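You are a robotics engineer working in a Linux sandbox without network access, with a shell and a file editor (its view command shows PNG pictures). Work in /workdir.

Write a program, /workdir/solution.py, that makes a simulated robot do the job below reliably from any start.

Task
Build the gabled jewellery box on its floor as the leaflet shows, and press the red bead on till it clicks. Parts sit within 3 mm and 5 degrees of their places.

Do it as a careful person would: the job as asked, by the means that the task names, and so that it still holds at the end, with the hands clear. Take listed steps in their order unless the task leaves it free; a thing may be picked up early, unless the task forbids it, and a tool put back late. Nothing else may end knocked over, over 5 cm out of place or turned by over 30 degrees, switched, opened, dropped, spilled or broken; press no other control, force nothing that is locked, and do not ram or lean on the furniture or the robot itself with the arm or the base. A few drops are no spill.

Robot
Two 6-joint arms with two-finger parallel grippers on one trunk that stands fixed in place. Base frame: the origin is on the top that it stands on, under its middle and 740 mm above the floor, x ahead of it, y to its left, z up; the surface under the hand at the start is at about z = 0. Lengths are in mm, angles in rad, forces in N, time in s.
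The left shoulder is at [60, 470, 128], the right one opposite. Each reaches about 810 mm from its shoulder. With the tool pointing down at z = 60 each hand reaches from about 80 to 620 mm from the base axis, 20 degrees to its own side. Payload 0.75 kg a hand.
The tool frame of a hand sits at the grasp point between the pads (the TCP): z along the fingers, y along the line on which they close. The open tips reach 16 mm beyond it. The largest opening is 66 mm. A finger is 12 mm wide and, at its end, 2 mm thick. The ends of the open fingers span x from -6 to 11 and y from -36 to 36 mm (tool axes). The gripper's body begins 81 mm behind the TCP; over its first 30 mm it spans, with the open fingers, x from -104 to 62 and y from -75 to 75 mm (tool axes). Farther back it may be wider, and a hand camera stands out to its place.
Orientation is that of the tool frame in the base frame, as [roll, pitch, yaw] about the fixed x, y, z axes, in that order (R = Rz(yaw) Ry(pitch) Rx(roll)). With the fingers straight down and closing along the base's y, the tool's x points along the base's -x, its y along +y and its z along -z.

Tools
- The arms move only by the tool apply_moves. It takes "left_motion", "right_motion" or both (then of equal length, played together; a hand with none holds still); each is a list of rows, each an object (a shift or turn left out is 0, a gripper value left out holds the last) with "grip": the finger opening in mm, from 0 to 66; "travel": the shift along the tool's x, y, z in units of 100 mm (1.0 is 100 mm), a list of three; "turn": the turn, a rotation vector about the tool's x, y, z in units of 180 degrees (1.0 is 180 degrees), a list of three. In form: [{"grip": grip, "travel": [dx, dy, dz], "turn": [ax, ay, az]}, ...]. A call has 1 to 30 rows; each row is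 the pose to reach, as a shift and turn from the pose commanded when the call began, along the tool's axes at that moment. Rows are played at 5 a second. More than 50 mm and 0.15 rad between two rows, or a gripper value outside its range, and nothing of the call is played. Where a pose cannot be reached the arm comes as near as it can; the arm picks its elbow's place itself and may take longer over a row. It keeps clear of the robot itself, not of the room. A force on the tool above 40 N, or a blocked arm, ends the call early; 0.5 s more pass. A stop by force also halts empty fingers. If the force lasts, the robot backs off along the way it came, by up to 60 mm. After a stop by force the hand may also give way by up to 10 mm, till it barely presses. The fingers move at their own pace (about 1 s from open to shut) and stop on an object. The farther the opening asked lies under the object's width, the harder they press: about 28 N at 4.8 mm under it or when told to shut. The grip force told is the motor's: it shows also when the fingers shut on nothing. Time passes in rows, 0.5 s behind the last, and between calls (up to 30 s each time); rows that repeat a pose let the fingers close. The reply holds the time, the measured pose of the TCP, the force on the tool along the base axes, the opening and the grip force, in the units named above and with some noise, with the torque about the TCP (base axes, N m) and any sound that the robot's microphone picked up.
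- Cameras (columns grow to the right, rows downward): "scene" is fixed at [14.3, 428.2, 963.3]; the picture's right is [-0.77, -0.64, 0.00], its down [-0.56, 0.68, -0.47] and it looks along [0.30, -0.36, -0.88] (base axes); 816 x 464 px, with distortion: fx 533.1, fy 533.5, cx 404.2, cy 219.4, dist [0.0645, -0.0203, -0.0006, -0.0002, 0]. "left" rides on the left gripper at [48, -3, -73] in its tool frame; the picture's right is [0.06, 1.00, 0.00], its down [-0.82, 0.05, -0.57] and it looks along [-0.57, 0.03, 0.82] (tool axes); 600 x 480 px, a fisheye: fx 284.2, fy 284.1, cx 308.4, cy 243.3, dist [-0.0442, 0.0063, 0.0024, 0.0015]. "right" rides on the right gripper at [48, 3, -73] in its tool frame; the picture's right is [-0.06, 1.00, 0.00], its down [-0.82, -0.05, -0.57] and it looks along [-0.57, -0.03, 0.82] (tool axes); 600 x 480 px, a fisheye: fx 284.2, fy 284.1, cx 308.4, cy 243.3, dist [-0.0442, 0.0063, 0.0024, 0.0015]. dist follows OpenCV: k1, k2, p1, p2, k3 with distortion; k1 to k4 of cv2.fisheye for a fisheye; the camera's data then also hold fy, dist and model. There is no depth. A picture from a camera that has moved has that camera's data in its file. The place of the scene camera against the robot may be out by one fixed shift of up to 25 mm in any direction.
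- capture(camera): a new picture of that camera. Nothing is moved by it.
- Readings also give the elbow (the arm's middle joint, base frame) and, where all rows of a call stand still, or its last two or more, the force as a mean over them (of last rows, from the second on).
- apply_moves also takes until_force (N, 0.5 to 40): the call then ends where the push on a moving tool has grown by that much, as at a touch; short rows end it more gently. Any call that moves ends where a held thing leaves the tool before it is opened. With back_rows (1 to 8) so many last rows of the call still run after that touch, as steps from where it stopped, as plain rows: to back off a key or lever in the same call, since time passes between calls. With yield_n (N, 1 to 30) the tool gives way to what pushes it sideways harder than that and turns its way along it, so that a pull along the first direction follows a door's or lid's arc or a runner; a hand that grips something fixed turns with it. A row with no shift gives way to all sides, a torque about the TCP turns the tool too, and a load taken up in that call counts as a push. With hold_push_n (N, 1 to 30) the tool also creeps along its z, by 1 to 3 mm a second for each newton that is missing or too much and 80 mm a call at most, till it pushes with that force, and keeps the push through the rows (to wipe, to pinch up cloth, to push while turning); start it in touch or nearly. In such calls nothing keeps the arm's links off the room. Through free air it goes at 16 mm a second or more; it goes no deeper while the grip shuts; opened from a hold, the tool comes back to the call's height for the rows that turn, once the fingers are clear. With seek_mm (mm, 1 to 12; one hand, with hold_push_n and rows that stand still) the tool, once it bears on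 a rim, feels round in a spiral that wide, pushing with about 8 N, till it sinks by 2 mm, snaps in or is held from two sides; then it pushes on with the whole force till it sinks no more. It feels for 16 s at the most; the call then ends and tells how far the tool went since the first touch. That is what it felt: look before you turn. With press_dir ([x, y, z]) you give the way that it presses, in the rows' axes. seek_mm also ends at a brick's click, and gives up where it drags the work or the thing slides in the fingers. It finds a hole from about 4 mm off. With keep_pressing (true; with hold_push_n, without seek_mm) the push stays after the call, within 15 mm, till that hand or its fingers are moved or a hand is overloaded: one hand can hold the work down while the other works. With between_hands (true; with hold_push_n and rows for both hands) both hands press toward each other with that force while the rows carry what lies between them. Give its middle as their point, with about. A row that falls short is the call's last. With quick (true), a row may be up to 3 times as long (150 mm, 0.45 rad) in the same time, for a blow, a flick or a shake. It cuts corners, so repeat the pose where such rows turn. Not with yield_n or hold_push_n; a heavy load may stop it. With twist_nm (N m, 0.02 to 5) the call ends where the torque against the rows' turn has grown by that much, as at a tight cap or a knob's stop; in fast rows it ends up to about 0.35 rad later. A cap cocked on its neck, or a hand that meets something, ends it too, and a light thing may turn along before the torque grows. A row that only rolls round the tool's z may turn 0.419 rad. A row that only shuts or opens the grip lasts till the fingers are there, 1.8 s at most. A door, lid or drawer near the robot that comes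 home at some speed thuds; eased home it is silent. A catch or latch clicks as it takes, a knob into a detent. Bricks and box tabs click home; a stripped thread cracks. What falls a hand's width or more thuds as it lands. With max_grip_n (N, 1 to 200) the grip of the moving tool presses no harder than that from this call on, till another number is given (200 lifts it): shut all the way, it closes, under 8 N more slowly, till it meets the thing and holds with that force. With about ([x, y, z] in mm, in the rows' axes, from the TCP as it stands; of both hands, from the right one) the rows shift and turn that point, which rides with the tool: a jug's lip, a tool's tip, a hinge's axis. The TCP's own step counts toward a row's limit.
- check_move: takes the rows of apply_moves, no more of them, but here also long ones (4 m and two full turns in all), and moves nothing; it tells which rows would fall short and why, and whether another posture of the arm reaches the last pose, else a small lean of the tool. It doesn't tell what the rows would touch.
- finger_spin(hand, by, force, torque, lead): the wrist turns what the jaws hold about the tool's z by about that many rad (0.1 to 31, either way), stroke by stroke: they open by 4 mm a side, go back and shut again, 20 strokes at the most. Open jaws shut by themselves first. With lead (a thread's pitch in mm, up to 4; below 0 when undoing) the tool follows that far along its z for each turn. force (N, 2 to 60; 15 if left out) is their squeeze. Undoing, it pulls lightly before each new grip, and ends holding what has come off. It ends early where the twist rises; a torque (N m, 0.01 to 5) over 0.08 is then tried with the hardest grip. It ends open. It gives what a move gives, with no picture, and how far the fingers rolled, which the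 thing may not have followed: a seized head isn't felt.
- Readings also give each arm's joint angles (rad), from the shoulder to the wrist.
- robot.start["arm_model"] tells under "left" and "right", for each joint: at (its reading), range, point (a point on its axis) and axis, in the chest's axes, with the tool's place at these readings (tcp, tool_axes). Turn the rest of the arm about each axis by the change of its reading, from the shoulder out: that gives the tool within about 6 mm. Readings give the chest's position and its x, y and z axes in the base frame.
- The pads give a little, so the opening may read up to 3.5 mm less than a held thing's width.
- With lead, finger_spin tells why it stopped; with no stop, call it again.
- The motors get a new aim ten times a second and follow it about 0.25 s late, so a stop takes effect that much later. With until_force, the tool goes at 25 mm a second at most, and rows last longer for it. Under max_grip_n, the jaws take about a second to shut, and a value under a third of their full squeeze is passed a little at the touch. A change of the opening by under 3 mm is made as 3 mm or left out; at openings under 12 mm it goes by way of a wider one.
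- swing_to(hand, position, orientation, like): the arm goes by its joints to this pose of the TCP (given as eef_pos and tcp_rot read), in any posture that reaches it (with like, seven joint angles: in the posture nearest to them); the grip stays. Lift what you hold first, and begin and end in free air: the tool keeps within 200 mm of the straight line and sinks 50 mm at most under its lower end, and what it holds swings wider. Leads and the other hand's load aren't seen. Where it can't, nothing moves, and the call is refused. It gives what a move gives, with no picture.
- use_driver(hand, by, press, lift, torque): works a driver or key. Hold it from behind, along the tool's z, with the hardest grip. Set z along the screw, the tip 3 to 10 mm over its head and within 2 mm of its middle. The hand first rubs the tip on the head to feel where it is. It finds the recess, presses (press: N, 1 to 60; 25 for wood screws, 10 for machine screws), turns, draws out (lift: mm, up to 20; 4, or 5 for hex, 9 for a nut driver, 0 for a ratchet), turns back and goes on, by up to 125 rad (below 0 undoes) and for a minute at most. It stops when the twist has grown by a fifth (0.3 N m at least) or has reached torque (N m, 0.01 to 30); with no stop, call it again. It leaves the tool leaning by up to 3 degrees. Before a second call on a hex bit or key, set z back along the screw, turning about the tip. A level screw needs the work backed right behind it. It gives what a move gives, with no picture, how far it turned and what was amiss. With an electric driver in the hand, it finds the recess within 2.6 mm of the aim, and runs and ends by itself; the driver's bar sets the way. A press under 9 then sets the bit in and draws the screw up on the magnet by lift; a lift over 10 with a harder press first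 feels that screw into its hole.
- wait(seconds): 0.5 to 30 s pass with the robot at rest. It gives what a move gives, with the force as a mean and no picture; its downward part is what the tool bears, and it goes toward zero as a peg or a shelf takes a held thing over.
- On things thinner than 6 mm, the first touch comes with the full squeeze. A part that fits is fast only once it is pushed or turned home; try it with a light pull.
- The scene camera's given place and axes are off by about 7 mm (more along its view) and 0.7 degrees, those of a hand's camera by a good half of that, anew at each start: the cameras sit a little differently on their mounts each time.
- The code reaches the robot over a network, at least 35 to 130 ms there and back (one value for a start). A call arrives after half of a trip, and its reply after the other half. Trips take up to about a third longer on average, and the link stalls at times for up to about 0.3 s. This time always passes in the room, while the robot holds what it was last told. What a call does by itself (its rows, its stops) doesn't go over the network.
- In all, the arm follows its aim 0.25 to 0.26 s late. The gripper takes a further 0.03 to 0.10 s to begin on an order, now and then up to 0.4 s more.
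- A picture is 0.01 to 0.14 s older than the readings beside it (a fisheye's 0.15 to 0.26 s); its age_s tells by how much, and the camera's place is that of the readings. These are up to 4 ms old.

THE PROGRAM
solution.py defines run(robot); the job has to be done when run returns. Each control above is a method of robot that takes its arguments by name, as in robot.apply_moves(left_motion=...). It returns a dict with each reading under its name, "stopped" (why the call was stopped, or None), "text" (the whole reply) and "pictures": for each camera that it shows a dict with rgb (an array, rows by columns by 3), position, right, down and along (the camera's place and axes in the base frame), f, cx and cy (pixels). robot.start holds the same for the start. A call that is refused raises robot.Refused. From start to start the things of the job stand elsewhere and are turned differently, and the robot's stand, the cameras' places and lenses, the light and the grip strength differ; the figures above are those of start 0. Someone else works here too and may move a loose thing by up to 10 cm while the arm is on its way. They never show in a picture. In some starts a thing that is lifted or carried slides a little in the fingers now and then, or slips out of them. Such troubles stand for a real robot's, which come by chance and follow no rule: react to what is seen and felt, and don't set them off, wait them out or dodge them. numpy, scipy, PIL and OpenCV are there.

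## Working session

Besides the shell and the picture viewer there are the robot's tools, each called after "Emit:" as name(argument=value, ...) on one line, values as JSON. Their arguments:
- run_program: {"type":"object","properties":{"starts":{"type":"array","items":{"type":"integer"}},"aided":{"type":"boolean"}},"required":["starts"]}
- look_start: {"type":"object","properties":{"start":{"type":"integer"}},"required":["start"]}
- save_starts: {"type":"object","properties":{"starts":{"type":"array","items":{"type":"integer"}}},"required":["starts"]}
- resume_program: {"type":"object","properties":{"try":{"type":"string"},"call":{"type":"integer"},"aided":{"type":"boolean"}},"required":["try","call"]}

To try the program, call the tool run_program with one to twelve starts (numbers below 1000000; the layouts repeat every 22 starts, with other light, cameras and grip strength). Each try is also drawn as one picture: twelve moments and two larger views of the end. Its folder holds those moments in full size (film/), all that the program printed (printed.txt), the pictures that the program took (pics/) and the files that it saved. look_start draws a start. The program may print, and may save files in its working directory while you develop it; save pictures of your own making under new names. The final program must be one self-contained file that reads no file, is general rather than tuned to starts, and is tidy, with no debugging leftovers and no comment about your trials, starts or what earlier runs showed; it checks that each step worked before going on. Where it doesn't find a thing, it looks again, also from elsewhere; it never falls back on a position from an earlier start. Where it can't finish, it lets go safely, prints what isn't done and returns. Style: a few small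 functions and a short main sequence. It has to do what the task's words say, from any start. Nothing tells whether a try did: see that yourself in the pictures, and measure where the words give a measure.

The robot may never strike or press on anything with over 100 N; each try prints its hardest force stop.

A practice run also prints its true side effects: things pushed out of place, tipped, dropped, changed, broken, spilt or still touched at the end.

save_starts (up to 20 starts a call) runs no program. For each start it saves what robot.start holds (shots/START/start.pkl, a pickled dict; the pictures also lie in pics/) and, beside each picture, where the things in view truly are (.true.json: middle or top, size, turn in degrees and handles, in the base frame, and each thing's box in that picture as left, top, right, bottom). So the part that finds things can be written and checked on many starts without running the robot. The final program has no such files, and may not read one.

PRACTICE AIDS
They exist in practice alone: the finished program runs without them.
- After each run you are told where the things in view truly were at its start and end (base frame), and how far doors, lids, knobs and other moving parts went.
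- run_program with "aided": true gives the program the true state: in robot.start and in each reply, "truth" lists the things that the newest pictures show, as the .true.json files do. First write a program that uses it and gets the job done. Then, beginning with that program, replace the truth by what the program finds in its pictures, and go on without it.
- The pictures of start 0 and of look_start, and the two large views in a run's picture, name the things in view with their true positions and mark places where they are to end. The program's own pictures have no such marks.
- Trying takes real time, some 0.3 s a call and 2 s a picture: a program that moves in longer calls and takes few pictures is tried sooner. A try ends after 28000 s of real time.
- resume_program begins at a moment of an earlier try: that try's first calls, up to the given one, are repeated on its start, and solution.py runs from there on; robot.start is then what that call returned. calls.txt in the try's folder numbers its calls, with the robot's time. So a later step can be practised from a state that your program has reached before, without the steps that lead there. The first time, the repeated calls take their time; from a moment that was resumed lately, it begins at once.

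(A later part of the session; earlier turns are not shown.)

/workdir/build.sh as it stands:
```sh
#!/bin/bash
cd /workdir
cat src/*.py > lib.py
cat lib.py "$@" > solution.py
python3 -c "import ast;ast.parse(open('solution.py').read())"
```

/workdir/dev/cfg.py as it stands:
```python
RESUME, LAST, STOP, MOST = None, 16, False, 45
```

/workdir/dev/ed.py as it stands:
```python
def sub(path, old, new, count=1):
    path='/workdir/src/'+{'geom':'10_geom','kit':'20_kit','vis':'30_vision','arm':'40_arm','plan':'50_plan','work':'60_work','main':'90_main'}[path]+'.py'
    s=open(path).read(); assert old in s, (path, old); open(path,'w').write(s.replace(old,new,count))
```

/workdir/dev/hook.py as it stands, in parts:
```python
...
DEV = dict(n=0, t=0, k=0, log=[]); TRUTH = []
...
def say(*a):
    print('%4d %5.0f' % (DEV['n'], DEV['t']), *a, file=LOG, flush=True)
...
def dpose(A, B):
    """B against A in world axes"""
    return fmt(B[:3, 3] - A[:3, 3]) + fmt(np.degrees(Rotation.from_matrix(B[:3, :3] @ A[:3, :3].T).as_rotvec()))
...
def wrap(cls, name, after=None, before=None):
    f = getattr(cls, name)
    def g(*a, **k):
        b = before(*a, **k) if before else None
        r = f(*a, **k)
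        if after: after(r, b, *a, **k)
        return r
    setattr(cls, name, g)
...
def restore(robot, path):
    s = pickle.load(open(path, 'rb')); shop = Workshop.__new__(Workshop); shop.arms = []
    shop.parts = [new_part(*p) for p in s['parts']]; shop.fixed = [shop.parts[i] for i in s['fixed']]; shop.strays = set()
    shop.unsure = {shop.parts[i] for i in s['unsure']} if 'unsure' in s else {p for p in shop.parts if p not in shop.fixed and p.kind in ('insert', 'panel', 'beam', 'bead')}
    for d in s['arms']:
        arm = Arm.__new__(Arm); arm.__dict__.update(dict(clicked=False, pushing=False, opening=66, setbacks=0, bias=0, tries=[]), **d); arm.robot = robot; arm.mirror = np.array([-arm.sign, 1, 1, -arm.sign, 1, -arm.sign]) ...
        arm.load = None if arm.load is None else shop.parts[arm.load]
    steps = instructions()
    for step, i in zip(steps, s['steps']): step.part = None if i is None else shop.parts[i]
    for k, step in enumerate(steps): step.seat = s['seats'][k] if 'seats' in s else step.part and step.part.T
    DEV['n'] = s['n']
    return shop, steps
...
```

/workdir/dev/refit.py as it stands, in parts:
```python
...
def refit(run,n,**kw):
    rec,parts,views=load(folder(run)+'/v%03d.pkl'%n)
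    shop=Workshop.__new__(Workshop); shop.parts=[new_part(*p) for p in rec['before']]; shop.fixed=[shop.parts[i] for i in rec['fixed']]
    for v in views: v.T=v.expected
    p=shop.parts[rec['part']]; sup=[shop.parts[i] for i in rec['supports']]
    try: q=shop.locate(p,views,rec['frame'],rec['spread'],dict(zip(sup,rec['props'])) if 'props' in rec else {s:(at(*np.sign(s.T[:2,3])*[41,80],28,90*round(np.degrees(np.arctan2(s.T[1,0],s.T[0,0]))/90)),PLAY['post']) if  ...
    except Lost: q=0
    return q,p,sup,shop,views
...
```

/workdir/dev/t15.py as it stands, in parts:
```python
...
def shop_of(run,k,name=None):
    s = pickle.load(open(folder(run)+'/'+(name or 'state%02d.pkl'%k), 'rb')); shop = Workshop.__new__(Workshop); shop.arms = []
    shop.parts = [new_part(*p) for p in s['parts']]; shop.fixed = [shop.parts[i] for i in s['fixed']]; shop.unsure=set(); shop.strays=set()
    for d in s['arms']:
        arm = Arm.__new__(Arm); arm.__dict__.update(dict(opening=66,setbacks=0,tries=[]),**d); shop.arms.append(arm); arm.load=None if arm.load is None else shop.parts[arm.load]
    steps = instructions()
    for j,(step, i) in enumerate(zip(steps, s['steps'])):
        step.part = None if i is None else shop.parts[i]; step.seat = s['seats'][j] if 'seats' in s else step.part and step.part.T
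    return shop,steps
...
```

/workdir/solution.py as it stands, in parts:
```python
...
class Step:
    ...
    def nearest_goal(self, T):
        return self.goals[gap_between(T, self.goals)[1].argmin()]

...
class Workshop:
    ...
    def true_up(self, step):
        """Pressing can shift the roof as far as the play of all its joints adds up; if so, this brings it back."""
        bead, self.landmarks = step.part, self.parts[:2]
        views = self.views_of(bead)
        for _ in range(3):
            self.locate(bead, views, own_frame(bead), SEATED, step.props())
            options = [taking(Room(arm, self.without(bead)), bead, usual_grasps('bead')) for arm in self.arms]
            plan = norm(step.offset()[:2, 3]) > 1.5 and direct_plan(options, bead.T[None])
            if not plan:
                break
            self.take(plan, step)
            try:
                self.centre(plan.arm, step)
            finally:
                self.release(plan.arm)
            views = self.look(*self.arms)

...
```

View /workdir/my/a.png

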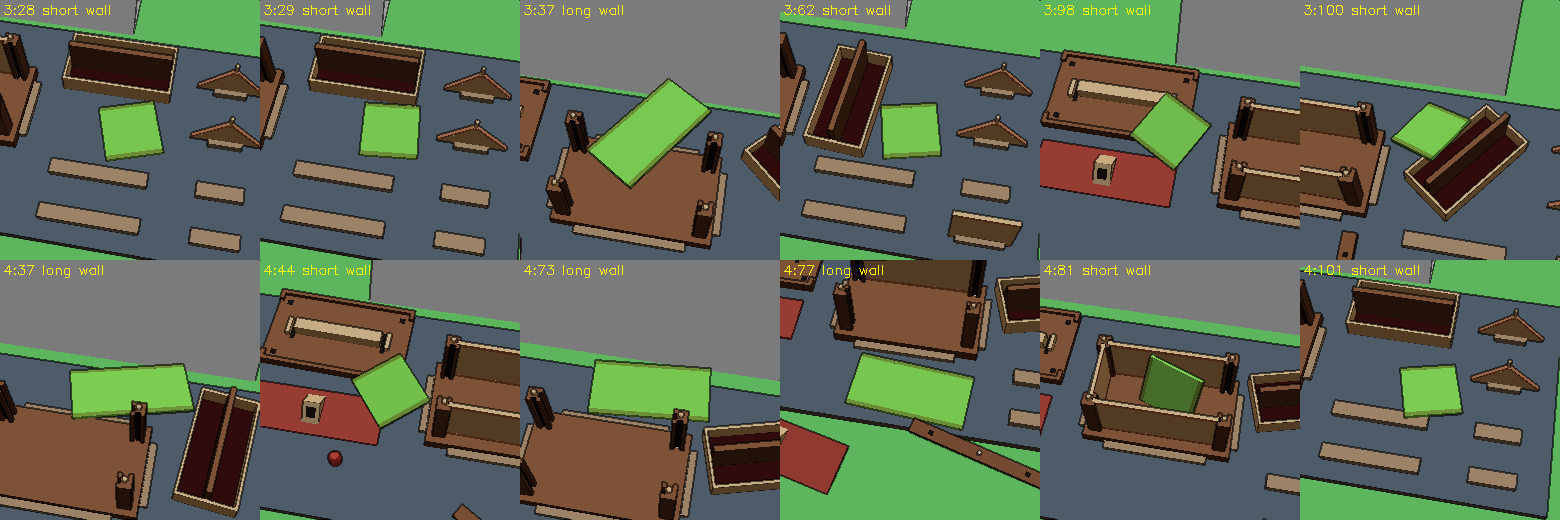

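```bash
cd /workdir; export OMP_NUM_THREADS=1; sed -i 's/shop.strays = set()/shop.landmarks = shop.fixed/' dev/hook.py; sed -i 's/shop.strays=set()/shop.landmarks=shop.fixed/' dev/t15.py; sed -i "s/shop.fixed=\[shop.parts\[i\] for i in rec\['fixed'\]\]/shop.fixed=shop.landmarks=[shop.parts[i] for i in rec['fixed']]/" dev/refit.py
cat > dev/e1.py <<'EOF'
from ed import sub
sub('main', """        except Trouble as trouble:
            print(f'{step.kind}: {trouble}')""", """        except (Trouble, ValueError) as trouble:
            print(f'{step.kind}: {trouble}')""")
EOF
cd dev; python e1.py; cd ..
cat >> dev/hook.py <<'EOF'
def _roof(r, b, self, part, *a):
    if self.landmarks is not self.fixed:
        beam = DEV['steps'][14]; say('      ROOF', dpose(beam.nearest_goal(beam.part.T), beam.part.T))
wrap(Workshop, 'locate', _roof)
EOF
./build.sh dev/cfg.py dev/hook.py; sed -i 's/norm(step.offset()\[:2, 3\]) > 1.5 and/norm(step.offset()[:2, 3]) > (1.5 if _ else 0) and/' solution.py; grep -n "1.5 if _" solution.py; cd dev; timeout 400 python mock.py 13 1 2>&1 | tail -5
```

```text
2107:            plan = norm(step.offset()[:2, 3]) > (1.5 if _ else 0) and direct_plan(options, bead.T[None])
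FAILED 87 Enough()
```

Emit:
run_program(starts=[44,45,48,52,56])

```text
start 44: the program ran to its end; ended at 1769 s after 1387 calls; force stops 0; side effects: none; picture: runs/048_start44/film.png
truly, at the start (base frame, mm): grooved post middle [434.0, 312.0, 60.0], turned -90.0 degrees; grooved post middle [376.0, 312.0, 60.0], turned -90.0 degrees; grooved post middle [318.0, 312.0, 60.0], turned -90.0 degrees; grooved post middle [260.0, 312.0, 60.0], turned -90.0 degrees; long wall middle [264.0, -275.0, 50.0], turned -90.0 degrees; short wall middle [264.0, -422.0, 50.0], turned -90.0 degrees; long wall middle [206.0, -275.0, 50.0], turned -90.0 degrees; short wall middle [206.0, -422.0, 50.0], turned -90.0 degrees; ring insert middle [392.0, -269.0, 38.0], turned -17.0 degrees; eaves frame middle [412.0, 170.0, 24.0], turned -90.0 degrees; pointed gable middle [334.0, -422.0, 45.0], turned -90.0 degrees; pointed gable middle [409.0, -422.0, 45.0], turned -90.0 degrees; roof panel middle [303.0, 170.0, 25.0], turned -90.0 degrees; roof panel middle [182.0, 172.0, 25.0], turned 77.0 degrees; ridge beam middle [119.0, -194.0, 11.0], turned 105.0 degrees; ridge bead middle [204.0, 312.0, 20.0], turned -90.0 degrees
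truly, at the end (base frame, mm): grooved post middle [381.0, 10.0, 64.0], turned 0.0 degrees; grooved post middle [299.0, 10.0, 64.0], turned 89.0 degrees; grooved post middle [298.0, -150.0, 64.0], turned 180.0 degrees; grooved post middle [381.0, -150.0, 64.0], turned -90.0 degrees; short wall middle [339.0, 10.0, 66.0], turned 0.0 degrees; long wall middle [298.0, -71.0, 66.0], turned -90.0 degrees; short wall middle [339.0, -151.0, 66.0], turned 0.0 degrees; eaves frame middle [340.0, -71.0, 116.0], turned -90.0 degrees; pointed gable middle [339.0, -133.0, 137.0], turned 0.0 degrees; pointed gable middle [340.0, -8.0, 137.0], turned 180.0 degrees; roof panel middle [374.0, -71.0, 143.0], turned 90.0 degrees; roof panel middle [305.0, -70.0, 143.0], turned -90.0 degrees; ridge beam middle [339.0, -71.0, 170.0], turned 90.0 degrees; ridge bead middle [339.0, -71.0, 179.0], turned -35.0 degrees; beech block middle [234.0, -645.0, 14.0], turned -90.0 degrees; stain bottle middle [114.0, -632.0, 39.0], turned -90.0 degrees
The box is built and its bead is pressed on.
calls 1386 1768.8

start 45: the program ran to its end; ended at 1213 s after 985 calls; force stops 0; side effects: none; picture: runs/048_start45/film.png
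truly, at the start (base frame, mm): grooved post middle [434.0, 312.0, 60.0], turned -90.0 degrees; grooved post middle [376.0, 312.0, 60.0], turned -90.0 degrees; grooved post middle [318.0, 312.0, 60.0], turned -90.0 degrees; grooved post middle [260.0, 312.0, 60.0], turned -90.0 degrees; long wall middle [264.0, -275.0, 50.0], turned -90.0 degrees; short wall middle [264.0, -422.0, 50.0], turned -90.0 degrees; long wall middle [206.0, -275.0, 50.0], turned -90.0 degrees; short wall middle [206.0, -422.0, 50.0], turned -90.0 degrees; ring insert middle [380.0, -235.0, 38.0], turned 8.0 degrees; eaves frame middle [412.0, 170.0, 24.0], turned -90.0 degrees; pointed gable middle [334.0, -422.0, 45.0], turned -90.0 degrees; pointed gable middle [409.0, -422.0, 45.0], turned -90.0 degrees; roof panel middle [303.0, 170.0, 25.0], turned -90.0 degrees; roof panel middle [215.0, 170.0, 25.0], turned -90.0 degrees; ridge beam middle [150.0, -131.0, 20.0], turned -31.0 degrees; ridge bead middle [105.0, 198.0, 8.0], turned -140.0 degrees
truly, at the end (base frame, mm): grooved post middle [381.0, 9.0, 64.0], turned 0.0 degrees; grooved post middle [299.0, 10.0, 64.0], turned 90.0 degrees; grooved post middle [298.0, -150.0, 64.0], turned -180.0 degrees; grooved post middle [380.0, -151.0, 64.0], turned -90.0 degrees; long wall middle [380.0, -71.0, 66.0], turned -90.0 degrees; short wall middle [339.0, 10.0, 66.0], turned 0.0 degrees; long wall middle [298.0, -71.0, 66.0], turned -91.0 degrees; short wall middle [338.0, -150.0, 66.0], turned 0.0 degrees; eaves frame middle [339.0, -71.0, 116.0], turned -90.0 degrees; pointed gable middle [339.0, -9.0, 137.0], turned 180.0 degrees; pointed gable middle [339.0, -133.0, 137.0], turned 180.0 degrees; roof panel middle [373.0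, -72.0, 143.0], turned 90.0 degrees; roof panel middle [304.0, -71.0, 143.0], turned -90.0 degrees; ridge beam middle [339.0, -71.0, 170.0], turned -90.0 degrees; ridge bead middle [338.0, -71.0, 179.0], turned -169.0 degrees; beech block middle [234.0, -645.0, 14.0], turned -90.0 degrees
The box is built and its bead is pressed on.
calls 985 1213.3

start 48: the program ran to its end; ended at 1333 s after 1055 calls; force stops 0; side effects: none; picture: runs/048_start48/film.png
truly, at the start (base frame, mm): grooved post middle [484.0, 312.0, 60.0], turned -90.0 degrees; grooved post middle [426.0, 312.0, 60.0], turned -90.0 degrees; grooved post middle [368.0, 312.0, 60.0], turned -90.0 degrees; grooved post middle [310.0, 312.0, 60.0], turned -90.0 degrees; long wall middle [314.0, -275.0, 50.0], turned -90.0 degrees; short wall middle [314.0, -422.0, 50.0], turned -90.0 degrees; long wall middle [256.0, -275.0, 50.0], turned -90.0 degrees; short wall middle [256.0, -422.0, 50.0], turned -90.0 degrees; ring insert middle [413.0, -262.0, 38.0], turned -177.0 degrees; eaves frame middle [462.0, 170.0, 24.0], turned -90.0 degrees; pointed gable middle [384.0, -422.0, 45.0], turned -90.0 degrees; pointed gable middle [459.0, -422.0, 45.0], turned -90.0 degrees; roof panel middle [353.0, 170.0, 25.0], turned -90.0 degrees; roof panel middle [192.0, 97.0, 20.0], turned 77.0 degrees; ridge beam middle [213.0, -130.0, 21.0], turned 173.0 degrees; ridge bead middle [310.0, 56.0, 20.0], turned -70.0 degrees
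truly, at the end (base frame, mm): grooved post middle [348.0, 10.0, 64.0], turned 89.0 degrees; grooved post middle [430.0, -150.0, 64.0], turned -90.0 degrees; grooved post middle [348.0, -150.0, 64.0], turned -178.0 degrees; long wall middle [348.0, -71.0, 66.0], turned -90.0 degrees; short wall middle [389.0, -150.0, 66.0], turned 0.0 degrees; eaves frame middle [389.0, -71.0, 116.0], turned -90.0 degrees; pointed gable middle [389.0, -133.0, 137.0], turned 0.0 degrees; roof panel middle [423.0, -71.0, 143.0], turned 90.0 degrees; roof panel middle [354.0, -71.0, 143.0], turned -90.0 degrees; ridge beam middle [389.0, -71.0, 170.0], turned -90.0 degrees; ridge bead middle [389.0, -71.0, 179.0], turned 20.0 degrees; stain bottle middle [164.0, -632.0, 39.0], turned -90.0 degrees; beech block middle [284.0, -645.0, 14.0], turned -90.0 degrees; burnisher middle [89.0, -632.0, 39.0], turned -90.0 degrees; wax brush middle [169.0, -712.0, 45.0], turned -90.0 degrees; rubbing cork middle [19.0, -632.0, 31.0], turned -90.0 degrees
The box is built and its bead is pressed on.
calls 1055 1333.2

start 52: the program ran to its end; ended at 1286 s after 1003 calls; force stops 0; side effects: none; picture: runs/048_start52/film.png
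truly, at the start (base frame, mm): grooved post middle [484.0, 312.0, 60.0], turned -90.0 degrees; grooved post middle [426.0, 312.0, 60.0], turned -90.0 degrees; grooved post middle [368.0, 312.0, 60.0], turned -90.0 degrees; grooved post middle [310.0, 312.0, 60.0], turned -90.0 degrees; long wall middle [314.0, -275.0, 50.0], turned -90.0 degrees; short wall middle [314.0, -422.0, 50.0], turned -90.0 degrees; long wall middle [256.0, -275.0, 50.0], turned -90.0 degrees; short wall middle [256.0, -422.0, 50.0], turned -90.0 degrees; ring insert middle [423.0, -274.0, 38.0], turned 142.0 degrees; eaves frame middle [462.0, 170.0, 24.0], turned -90.0 degrees; pointed gable middle [384.0, -422.0, 45.0], turned -90.0 degrees; pointed gable middle [459.0, -422.0, 45.0], turned -90.0 degrees; roof panel middle [353.0, 170.0, 25.0], turned -90.0 degrees; roof panel middle [189.0, -1.0, 13.0], turned 92.0 degrees; ridge beam middle [220.0, -156.0, 22.0], turned 1.0 degrees; ridge bead middle [225.0, 280.0, 20.0], turned 169.0 degrees
truly, at the end (base frame, mm): grooved post middle [430.0, 10.0, 64.0], turned 0.0 degrees; grooved post middle [348.0, 10.0, 64.0], turned 90.0 degrees; grooved post middle [430.0, -150.0, 64.0], turned -91.0 degrees; grooved post middle [348.0, -150.0, 64.0], turned -180.0 degrees; short wall middle [389.0, 9.0, 66.0], turned 0.0 degrees; long wall middle [348.0, -71.0, 66.0], turned -90.0 degrees; short wall middle [389.0, -151.0, 66.0], turned 1.0 degrees; eaves frame middle [389.0, -71.0, 116.0], turned -90.0 degrees; pointed gable middle [389.0, -9.0, 137.0], turned -180.0 degrees; pointed gable middle [389.0, -133.0, 137.0], turned 0.0 degrees; roof panel middle [423.0, -70.0, 143.0], turned 90.0 degrees; roof panel middle [354.0, -71.0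, 143.0], turned -90.0 degrees; ridge beam middle [389.0, -70.0, 170.0], turned 90.0 degrees; ridge bead middle [389.0, -70.0, 179.0], turned -160.0 degrees; stain bottle middle [164.0, -632.0, 39.0], turned -90.0 degrees; beech block middle [284.0, -645.0, 14.0], turned -90.0 degrees
The box is built and its bead is pressed on.
calls 1003 1285.9

start 56: the program ran to its end; ended at 1434 s after 1072 calls; force stops 0; side effects: none; picture: runs/048_start56/film.png
truly, at the start (base frame, mm): grooved post middle [484.0, 312.0, 60.0], turned -90.0 degrees; grooved post middle [426.0, 312.0, 60.0], turned -90.0 degrees; grooved post middle [368.0, 312.0, 60.0], turned -90.0 degrees; grooved post middle [310.0, 312.0, 60.0], turned -90.0 degrees; long wall middle [314.0, -275.0, 50.0], turned -90.0 degrees; short wall middle [314.0, -422.0, 50.0], turned -90.0 degrees; long wall middle [256.0, -275.0, 50.0], turned -90.0 degrees; short wall middle [256.0, -422.0, 50.0], turned -90.0 degrees; ring insert middle [423.0, -275.0, 38.0], turned 29.0 degrees; eaves frame middle [462.0, 170.0, 24.0], turned -90.0 degrees; pointed gable middle [384.0, -422.0, 45.0], turned -90.0 degrees; pointed gable middle [459.0, -422.0, 45.0], turned -90.0 degrees; roof panel middle [353.0, 170.0, 25.0], turned -90.0 degrees; roof panel middle [262.0, 59.0, 25.0], turned -88.0 degrees; ridge beam middle [203.0, -40.0, 11.0], turned -90.0 degrees; ridge bead middle [181.0, 232.0, 8.0], turned -76.0 degrees
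truly, at the end (base frame, mm): grooved post middle [348.0, 10.0, 64.0], turned 90.0 degrees; grooved post middle [430.0, -151.0, 64.0], turned -90.0 degrees; grooved post middle [348.0, -150.0, 64.0], turned 179.0 degrees; long wall middle [348.0, -71.0, 66.0], turned -90.0 degrees; short wall middle [389.0, -150.0, 66.0], turned 0.0 degrees; eaves frame middle [389.0, -71.0, 116.0], turned -90.0 degrees; pointed gable middle [389.0, -132.0, 137.0], turned 0.0 degrees; roof panel middle [424.0, -70.0, 143.0], turned 90.0 degrees; roof panel middle [355.0, -70.0, 143.0], turned -90.0 degrees; ridge beam middle [389.0, -71.0, 170.0], turned -90.0 degrees; ridge bead middle [389.0, -71.0, 179.0], turned 70.0 degrees; stain bottle middle [164.0, -632.0, 39.0], turned -90.0 degrees; beech block middle [284.0, -645.0, 14.0], turned -90.0 degrees; burnisher middle [89.0, -632.0, 39.0], turned -90.0 degrees; wax brush middle [169.0, -712.0, 45.0], turned -90.0 degrees; rubbing cork middle [19.0, -632.0, 31.0], turned -90.0 degrees
The box is built and its bead is pressed on.
calls 1072 1433.5
```

```bash
cd /workdir && ls && cat build.sh && wc -l src/*.py && cat dev/cfg.py
```

```text
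__pycache__
build.sh
dev
lib.py
my
old
pics
runs
shots
solution.py
src
start0
#!/bin/bash
cd /workdir
cat src/*.py > lib.py
cat lib.py "$@" > solution.py
python3 -c "import ast;ast.parse(open('solution.py').read())"
   211 src/10_geom.py
   213 src/20_kit.py
   472 src/30_vision.py
   241 src/40_arm.py
   496 src/50_plan.py
   570 src/60_work.py
    32 src/90_main.py
  2235 total
RESUME, LAST, STOP, MOST = None, 16, False, 45
```

```bash
cd /workdir && mkdir -p old && rm -rf old/src_h && cp -r src old/src_h && cat src/10_geom.py src/20_kit.py
```

```text
"""Builds the gabled jewellery box and presses its bead on.

The world frame is that of the kit: its origin lies on the table under the middle of the box's floor.
Each arm calibrates itself against the kit, and each part is measured in the fingers by both hand
cameras before it is put in. Lengths are in mm, angles in rad unless they are named degrees.
"""
import contextlib
import functools
import itertools

import cv2
import numpy as np
from numpy.linalg import inv, norm
from scipy.ndimage import gaussian_filter
from scipy.optimize import least_squares
from scipy.sparse.csgraph import dijkstra
from scipy.spatial import ConvexHull, cKDTree
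from scipy.spatial.transform import Rotation

X, Y, Z = np.eye(3)
SIGNS = (-1, 1)
RANDOM = np.random.default_rng(0)


# ---------------------------------------------------------------- poses

def pose(R=np.eye(3), p=(0., 0., 0.)):
    R, p = np.asarray(R), np.asarray(p)
    T = np.zeros(np.broadcast_shapes(R.shape[:-2], p.shape[:-1]) + (4, 4))
    T[..., :3, :3], T[..., :3, 3], T[..., 3, 3] = R, p, 1
    return T


def shifted(T, d):
    return pose(p=d) @ T


def spin(vector):
    vector = np.array(vector, float)
    return Rotation.from_rotvec(vector.reshape(-1, 3)).as_matrix().reshape(vector.shape + (3,))


def turn(axis, degrees):
    angle, cross = np.radians(degrees)[..., None, None], np.cross(np.eye(3), axis)
    return np.eye(3) + np.sin(angle) * cross + (1 - np.cos(angle)) * (cross @ cross)


def twist(x):
    """The pose for a shift and a rotation vector."""
    x = np.asarray(x, float)
    return pose(spin(x[..., 3:]), x[..., :3])


def untwist(T):
    vector = Rotation.from_matrix(T[..., :3, :3].reshape(-1, 3, 3)).as_rotvec()
    return np.concatenate([T[..., :3, 3], vector.reshape(T.shape[:-2] + (3,))], -1)


def apply(T, points):
    return points @ np.swapaxes(T[..., :3, :3], -1, -2) + T[..., None, :3, 3]


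def unit(v):
    return v / (norm(v, axis=-1, keepdims=True) + 1e-12)


def thinned(points, spacing):
    return points[np.unique((points / spacing).round(), axis=0, return_index=True)[1]]


def some_of(items, most):
    return items[::len(items) // most + 1]


def farthest_first(points, count):
    """Indices of some points, each as far as can be from those before it."""
    order, gaps = [], np.full(len(points), np.inf)
    for _ in range(count):
        order.append(gaps.argmax())
        gaps = np.minimum(gaps, norm(points - points[order[-1]], axis=1))
    return order


def gap_between(A, B):
    """Distance and angle in degrees between two poses."""
    x = untwist(inv(A) @ B)
    return norm(x[..., :3], axis=-1), np.degrees(norm(x[..., 3:], axis=-1))


def between(A, B, shares):
    """Poses along the straight way from A to B."""
    x = np.multiply.outer(shares, untwist(inv(A) @ B))
    return A @ twist(x)


def pointing(azimuth, tilt):
    """A tool's axes, tilted from straight down toward an azimuth, with its camera underneath (degrees)."""
    return turn(Z, azimuth) @ turn(Y, -np.asarray(tilt)) @ np.diag([-1., 1., -1.])


# ---------------------------------------------------------------- shapes

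MATERIALS = {'table': [(170, 172, 170), (170, 172, 170)], 'blue': [(84, 100, 114), (50, 42, 34)],
             'brown': [(138, 90, 60), (48, 25, 14)], 'pale': [(215, 188, 145), (118, 86, 52)],
             'red': [(165, 66, 56), (88, 30, 27)], 'dark': [(28, 22, 19), (10, 7, 6)],
             'felt': [(52, 13, 12), (40, 10, 9)], 'pine': [(170, 142, 112), (76, 62, 46)],
             'band': [(195, 135, 100), (108, 56, 31)], 'ivory': [(238, 228, 198), (170, 148, 110)],
             'ruby': [(135, 36, 33), (105, 27, 25)],
             'paper': [(170, 172, 170), (170, 172, 170)], 'ignored': [(35, 35, 33), (35, 35, 33)],
             'glare': [(190, 70, 65), (70, 16, 15)]}
KIND = {name: i for i, name in enumerate(MATERIALS)}
TOP_COLOURS, SIDE_COLOURS = np.swapaxes(np.array(list(MATERIALS.values()), float), 0, 1)


def shade(kind, normal):
    """The colour that a material shows on a face with this normal."""
    up = np.clip(normal[..., 2:], 0, 1)
    return up * TOP_COLOURS[kind] + (1 - up) * SIDE_COLOURS[kind]


def block(*spans):
    """Corners of a block; a single number stands for a span from minus to plus that much."""
    return np.array(list(itertools.product(*[(-a, a) if np.isscalar(a) else a for a in spans])), float)


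def lathe(*rings, sides=16):
    a = np.arange(sides) * 2 * np.pi / sides
    return np.vstack([np.c_[r * np.cos(a), r * np.sin(a), np.full(sides, z)] for r, z in rings])


def join(*corners):
    return np.vstack(corners)


class Shape:
    """A union of convex solids, each given as (material, corners)."""

    def __init__(self, solids, spacing=2.5):
        self.corners = np.vstack([corners for _, corners in solids])
        self.low, self.high = self.corners.min(0), self.corners.max(0)
        planes, kinds, edges, self.first, done = [], [], [], [], 0
        for material, corners in solids:
            faces = ConvexHull(corners).equations
            faces = faces[np.unique(faces.round(4) + 0., axis=0, return_index=True)[1]]
            on = np.abs(corners @ faces[:, :3].T + faces[:, 3]) < 1e-3
            for i, j in itertools.combinations(range(len(corners)), 2):
                shared = np.flatnonzero(on[i] & on[j])
                if len(shared) == 2:
                    edges.append((done + i, done + j, *(len(planes) + shared)))
            self.first.append(len(planes))
            done += len(corners)
            kinds += [KIND[material]] * len(faces)
            planes += list(faces)
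        self.planes, self.kinds, self.edges = np.array(planes), np.array(kinds), np.array(edges)
        self.solid = np.searchsorted(self.first, np.arange(len(planes)), 'right') - 1
        self.points, self.faces = self.skin(solids, spacing)
        self.spread = farthest_first(self.points, 200)
        self.centred, self.material = pose(p=-(self.low + self.high) / 2), np.bincount(self.kinds[self.faces]).argmax()

    def skin(self, solids, spacing):
        """Points spread evenly over the outer surface, and the faces that they lie on."""
        points, faces = [], []
        for f, plane in enumerate(self.planes):
            corners = solids[self.solid[f]][1]
            rim = corners[np.abs(corners @ plane[:3] + plane[3]) < 1e-3]
            centre = rim.mean(0)
            axes = np.linalg.svd(rim - centre)[2][:2]
            flat = (rim - centre) @ axes.T
            steps = [np.linspace(a + 0.2, b - 0.2, int((b - a) / spacing) + 2) for a, b in zip(flat.min(0), flat.max(0))]
            grid = np.stack(np.meshgrid(*steps), -1).reshape(-1, 2) @ axes + centre
            own = self.planes[self.solid == self.solid[f]]
            grid = grid[(grid @ own[:, :3].T + own[:, 3]).max(1) < 0.01]
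            grid = grid[self.depth(grid + 0.05 * plane[:3]) < 0]
            points.append(grid)
            faces += [f] * len(grid)
        return np.vstack(points), np.array(faces)

    def depth(self, points):
        """How deep points lie inside; negative outside."""
        heights = self.planes[:, :3] @ points.T + self.planes[:, 3:]
        return -np.maximum.reduceat(heights, self.first).min(0)

    def cast(self, origin, rays):
        """Distance and face at which rays from one point first meet the shape."""
        distance, face = np.full(len(rays), np.inf), np.zeros(len(rays), int)
        with np.errstate(divide='ignore', invalid='ignore'):
            a, b = (self.low - origin) / rays, (self.high - origin) / rays
            near = np.flatnonzero(np.maximum(np.minimum(a, b).max(1), 0) < np.maximum(a, b).min(1))
            if len(near):
                slope = self.planes[:, :3] @ rays[near].T
                t = -(self.planes[:, :3] @ origin + self.planes[:, 3])[:, None] / slope
                entries = np.where(slope < 0, t, -np.inf)
                enter = np.maximum.reduceat(entries, self.first)
                leave = np.minimum.reduceat(np.where(slope >= 0, t, np.inf), self.first)
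                enter = np.where((enter < leave) & (enter > 0), enter, np.inf)
                distance[near] = enter.min(0)
                face[near] = np.where(self.solid[:, None] == enter.argmin(0), entries, -np.inf).argmax(0)
        return distance, face


class Part:
    def __init__(self, kind, shape, T):
        self.kind, self.shape, self.T = kind, shape, T

    def points(self):
        return apply(self.T, self.shape.points)

    def middle(self):
        return (self.T @ inv(self.shape.centred))[:3, 3]


# ---------------------------------------------------------------- the kit

BOARD_TOP, FLOOR_TOP, FRAME_FOOT = 12., 28., 104.
BOARD_X, BOARD_Y = (-165, 135), (-420, 420)
CORNERS = [(i * 41., j * 80.) for j in SIGNS for i in (1, -1)]
HOLDERS = {'post': [(x, 382) for x in (-79, -21, 37, 95)],
           'long wall': [(-75, -205), (-133, -205)],
           'short wall': [(-75, -352), (-133, -352)],
           'gable': [(-5, -352), (70, -352)]}


def board_solids():
    solids = [('blue', block(BOARD_X, BOARD_Y, (0, BOARD_TOP))), ('brown', block(56, 95, (12, FLOOR_TOP)))]
    solids += [('dark', block(5, 5, (27, 28.02)) + [x, y, 0]) for x, y in CORNERS]
    for s in SIGNS:
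        solids += [('pine', block((s * 56.5, s * 65.5), 66.5, (12, 20))),
                   ('pine', block(39.4, (s * 95.5, s * 104.5), (12, 20)))]
    sizes = {'post': (11, 11), 'long wall': (8.8, 60), 'short wall': (8.8, 28.4), 'gable': (8.8, 21.4)}
    for kind, places in HOLDERS.items():
        solids += [('pine', block(*sizes[kind], (12, 23)) + [x, y, 0]) for x, y in places]
    return solids


def post_solids():
    """The origin lies under the shoulder; the grooves face -x and +y."""
    z = (0, 76)
    body = [block((-4, 8), (-8, 4), z), block((-8, -4), (-8, -3.25), z), block((3.25, 8), (4, 8), z),
            block((-8, -3.25), (3.25, 8), z)]
    return [('brown', corners) for corners in body] + [
        ('dark', block((-4.02, -3), 3.25, (0.1, 75.9))), ('dark', block(3.25, (3, 4.02), (0.1, 75.9))),
        ('pale', lathe((3, 76), (3, 82), (2, 83))),
        ('pale', join(block(4.4, 4.4, (-10, 0)), block(3.4, 3.4, (-11,))))]


def frame_solids():
    solids = [('brown', block(57, 95, (0, 8))), ('pale', block(8, 59, (8, 24)))]
    solids += [('dark', block(4, 4, (7, 8.02)) + [x, y, 0]) for x, y in CORNERS]
    for s in SIGNS:
        solids += [('brown', block((s * 57, s * 51.7), 95, (8, 14.6))),
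                   ('dark', block(16, (s * 59, s * 65), (7, 8.02))),
                   ('pale', block(12, (s * 65, s * 71), (8, 17)))]
        solids += [('brown', block((s * 51.7, s * 42), (e * 89, e * 95), (8, 14.6))) for e in SIGNS]
    return solids


def wall_solids(half):
    return [('pale', block(2.5, half, (0, 75)))] + [('band', block(2.52, half - 0.1, z)) for z in ((0.1, 5.5), (69.7, 74.9))]


def gable_solids():
    """The origin lies under the shoulder."""
    def plate(half, eave):
        return np.array([(s * half, y, z) for s in SIGNS for y, z in
                         [(43.5, 0), (43.5, eave), (3, 40.5 + eave), (-3, 40.5 + eave), (-43.5, eave), (-43.5, 0)]])
    return [('band', plate(2.5, 4.2)), ('pale', plate(2.52, 0.2)),
            ('pale', lathe((2.45, 44), (2.45, 57.3), (1.8, 58.3))), ('pale', block(2.5, 15, (-6.7, 0)))]


def panel_solids():
    """The eave, and the dormer's window, lie toward -x."""
    dormer = np.array([(x, y, z) for y in (-11, 11) for x, z in [(-17, 5), (22.7, 5), (2.9, 25)]])
    window = np.array([(x + d, y, x + 22.3) for x in (-12, -2) for y in (-6, 6) for d in (0, 1)])
    return [('red', block(31, 88, (0, 5))), ('pale', dormer), ('dark', window)]


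def insert_solids():
    solids = [('felt', block(36, 70, (0.1, 3))), ('brown', block(3.5, 66.7, (3, 52)))]
    for s in SIGNS:
        solids += [('pale', block((s * 37, s * 33.2), 70.5, (0, 26))),
                   ('pale', block(33.2, (s * 70.5, s * 66.7), (0, 26)))]
    return solids


def beam_solids():
    return [('brown', block(8.5, 88, (0, 10.6))), ('ivory', lathe((2.5, 10.6), (2.5, 20), (1.8, 21)))] + [
        ('dark', block(3, 3, (-0.02, 10.62)) + [0, s * 62, 0]) for s in SIGNS]


def bead_solids():
    """The glossy top shows glare rather than its colour."""
    return [('ruby', lathe((6, 0), (8, 2.4), (8, 12), (4.9, 15.4), sides=24)), ('glare', lathe((4.9, 15.4), (4.4, 16)))]


SHAPES = {'board': Shape(board_solids(), 4), 'post': Shape(post_solids()), 'frame': Shape(frame_solids()),
          'long wall': Shape(wall_solids(75)), 'short wall': Shape(wall_solids(36)),
          'gable': Shape(gable_solids()), 'panel': Shape(panel_solids()), 'insert': Shape(insert_solids()),
          'beam': Shape(beam_solids()), 'bead': Shape(bead_solids(), 1.5),
          'leaflet': Shape([('paper', join(block((0, 150), 212, (0,)), block((150,), 212, (268,))))], 9)}
UNDERSIDES = {'post': [X, -X, Y, -Y], 'long wall': [X], 'short wall': [X], 'gable': [X], 'insert': [-Z, X, Y],
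              'frame': [-Z, Z], 'panel': [-Z, (0.58, 0, 0.81), (-0.51, 0, 0.86)], 'beam': [-Z, X, Z], 'bead': [-Z, X]}
QUARTERS = pose(turn(Z, np.arange(0, 360, 90)))
TWINS = {'panel': QUARTERS[2:3], 'beam': [pose(turn(Y, 180), 10.6 * Z)],
         'short wall': [pose(turn(X, 90), (0, 37.5, 37.5))],
         'post': [*QUARTERS[1:], *pose(turn(X, 180), 76 * Z) @ QUARTERS]}
STEADY = ('insert', 'frame', 'panel', 'beam', 'bead')
PLATES = ('long wall', 'short wall', 'gable')


def attitudes(kind):
    """Turns that leave a part lying steadily on a level top."""
    return [Rotation.align_vectors([-Z], [down])[0].as_matrix() for down in UNDERSIDES[kind]]


def at(x, y, z, degrees=0):
    return pose(turn(Z, degrees), (x, y, z))


def new_part(kind, T):
    return Part(kind, SHAPES[kind], T)


def ground(points):
    """Height of the table, the board or the floor under points."""
    x, y = points[..., 0], points[..., 1]
    on_board = (BOARD_X[0] < x) & (x < BOARD_X[1]) & (BOARD_Y[0] < y) & (y < BOARD_Y[1])
    return np.where((abs(x) < 56) & (abs(y) < 95), FLOOR_TOP, BOARD_TOP * on_board)


def standing_parts():
    """The board, the leaflet, and the parts that stand in the board's holders."""
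    heights = {'post': 24, 'long wall': 12, 'short wall': 12, 'gable': 18.7}
    held = [new_part(kind, at(x, y, heights[kind])) for kind, places in HOLDERS.items() for x, y in places]
    return [new_part('board', pose()), new_part('leaflet', at(155, 0, 0))] + held


# ---------------------------------------------------------------- the gripper

FINGER = Shape([('ignored', join(block((-3.5, 8), (0, 3), (16,)), block((-23, 33), (2.5, 28), (-58,)))),
                ('ignored', block((-24, 33), (2.5, 30), (-85, -58)))], 4)
PALM = Shape([('ignored', block((-30, 32), 72, (-120, -75))), ('ignored', block((-104, -30), 26, (-135, -81))),
              ('ignored', block((32, 62), 11, (-100, -76))), ('ignored', block(32, 32, (-230, -120)))], 6)


def hand_parts(tool, gap):
    return [Part('robot', FINGER, tool @ pose(np.diag([1., s, 1.]), (0, s * gap / 2, 0))) for s in SIGNS] + [
        Part('robot', PALM, tool)]


# ---------------------------------------------------------------- the leaflet

SEATS = {'post': [(0, 0, 78)], 'frame': [(0, -62, 8), (0, 62, 8)], 'gable': [(0, 0, 58)], 'beam': [(0, 0, 21)]}
PLAY = {'post': (0.4, 0.4, 0.2, 0.003, 0.003, 0.03), 'frame': (1, 1, 0.3, 0.004, 0.004, 0.012),
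        'gable': (0.8, 0.8, 0.3, 0.005, 0.02, 0.015), 'beam': (1.5, 1.5, 1, 0.01, 0.04, 0.02)}
FITS = {'post': (4, -11, 1, 6), 'long wall': (75, 0, 0.6, 0), 'short wall': (36, 0, 0.6, 0), 'insert': (70, 0, 0.9, 0),
        'frame': (80, 0, 0.9, 5), 'gable': (15, -6.7, 0.8, 6), 'panel': (88, 0, 1, 0), 'beam': (62, 0, 0.7, 5),
        'bead': (3, 0, 0.8, 5)}


class Step:
    """One part's place. It enters from depth above it, between or onto the parts of the supporting steps."""

    def __init__(self, kind, T, depth, supports=(), turns=(0, 180)):
        self.kind, self.depth, self.supports, self.part, self.seat = kind, depth, supports, None, None
        self.goals = np.array([T @ at(0, 0, 0, degrees) for degrees in turns])
        if kind.endswith('wall'):
            self.goals = np.vstack([self.goals, self.goals @ pose(turn(X, 180), 75 * Z)])
        half, level, self.slack, self.stir = FITS[kind]
        self.foot = apply(T, np.array([(0, s * half, level) for s in SIGNS]))
        self.efforts = self.searches = self.misfits = 0

    def props(self):
        """The supporting parts, each with its pose at rest and the spread of that pose."""
        return {step.part: (step.seat, PLAY[step.kind]) for step in self.supports}

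    def misses(self, part, T):
        """The ways from the two ends of a part's foot to where they lie in pose T."""
        foot = apply(inv(self.nearest_goal(T)), self.foot)
        return apply(T, foot) - apply(part.T, foot)

    def offset(self):
        """The level shift and turn by which the supports' seats lie off their places."""
        if not self.supports:
            return pose()
        seats = [(np.array(SEATS[step.kind], float), step) for step in self.supports]
        wanted = np.vstack([apply(step.nearest_goal(step.part.T), points) for points, step in seats]) @ [1, 1j, 0]
        found = np.vstack([apply(step.part.T, points) for points, step in seats]) @ [1, 1j, 0]
        angle = np.angle(np.vdot(wanted - wanted.mean(), found - found.mean()))
        shift = found.mean() - wanted.mean() * np.exp(1j * angle)
        return at(shift.real, shift.imag, 0, np.degrees(angle))

    def nearest_goal(self, T):
        return self.goals[gap_between(T, self.goals)[1].argmin()]

    def goals_for(self, part):
        return self.nearest_goal(part.T)[None] if self.has_entered(part) else self.goals

    def place(self, part):
        """Where a part belongs on the supports as they stand."""
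        return self.offset() @ self.nearest_goal(part.T)

    def is_over(self, part, aside, above):
        """Whether a part is no farther than this from its way in, and no higher than this over the entry."""
        misses = self.misses(part, self.place(part))
        upright = gap_between(part.T, self.place(part))[1] < 20
        return upright and norm(misses[:, :2], axis=1).max() < aside and -misses[:, 2].min() < self.depth + above

    def has_entered(self, part):
        return self.is_over(part, 4, -2.2)


def instructions():
    posts = [Step('post', at(x, y, FLOOR_TOP, degrees), 11, turns=[0])
             for (x, y), degrees in zip(CORNERS, (0, -90, 90, 180))]
    walls = [Step('long wall', at(x, 0, FLOOR_TOP), 76, posts[k::2]) for k, x in enumerate((41, -41))]
    walls += [Step('short wall', at(0, y, FLOOR_TOP, 90), 76, posts[k:k + 2]) for k, y in ((2, 80), (0, -80))]
    insert = Step('insert', at(0, 0, FLOOR_TOP), 83, posts)
    frame = Step('frame', at(0, 0, FRAME_FOOT), 8, posts)
    gables = [Step('gable', at(0, y, FRAME_FOOT + 8, 90), 17, [frame]) for y in (62, -62)]
    slope = pose(turn(Y, -45), (-25.3, 0, FRAME_FOOT + 29.9))
    panels = [Step('panel', at(0, 0, 0, degrees) @ slope, 8, [frame], [0]) for degrees in (180, 0)]
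    beam = Step('beam', at(0, 0, FRAME_FOOT + 55.9), 9.5, gables)
    bead = Step('bead', at(0, 0, FRAME_FOOT + 67.9), 9, [beam], range(0, 360, 30))
    return posts + walls + [insert, frame] + gables + panels + [beam, bead]
```

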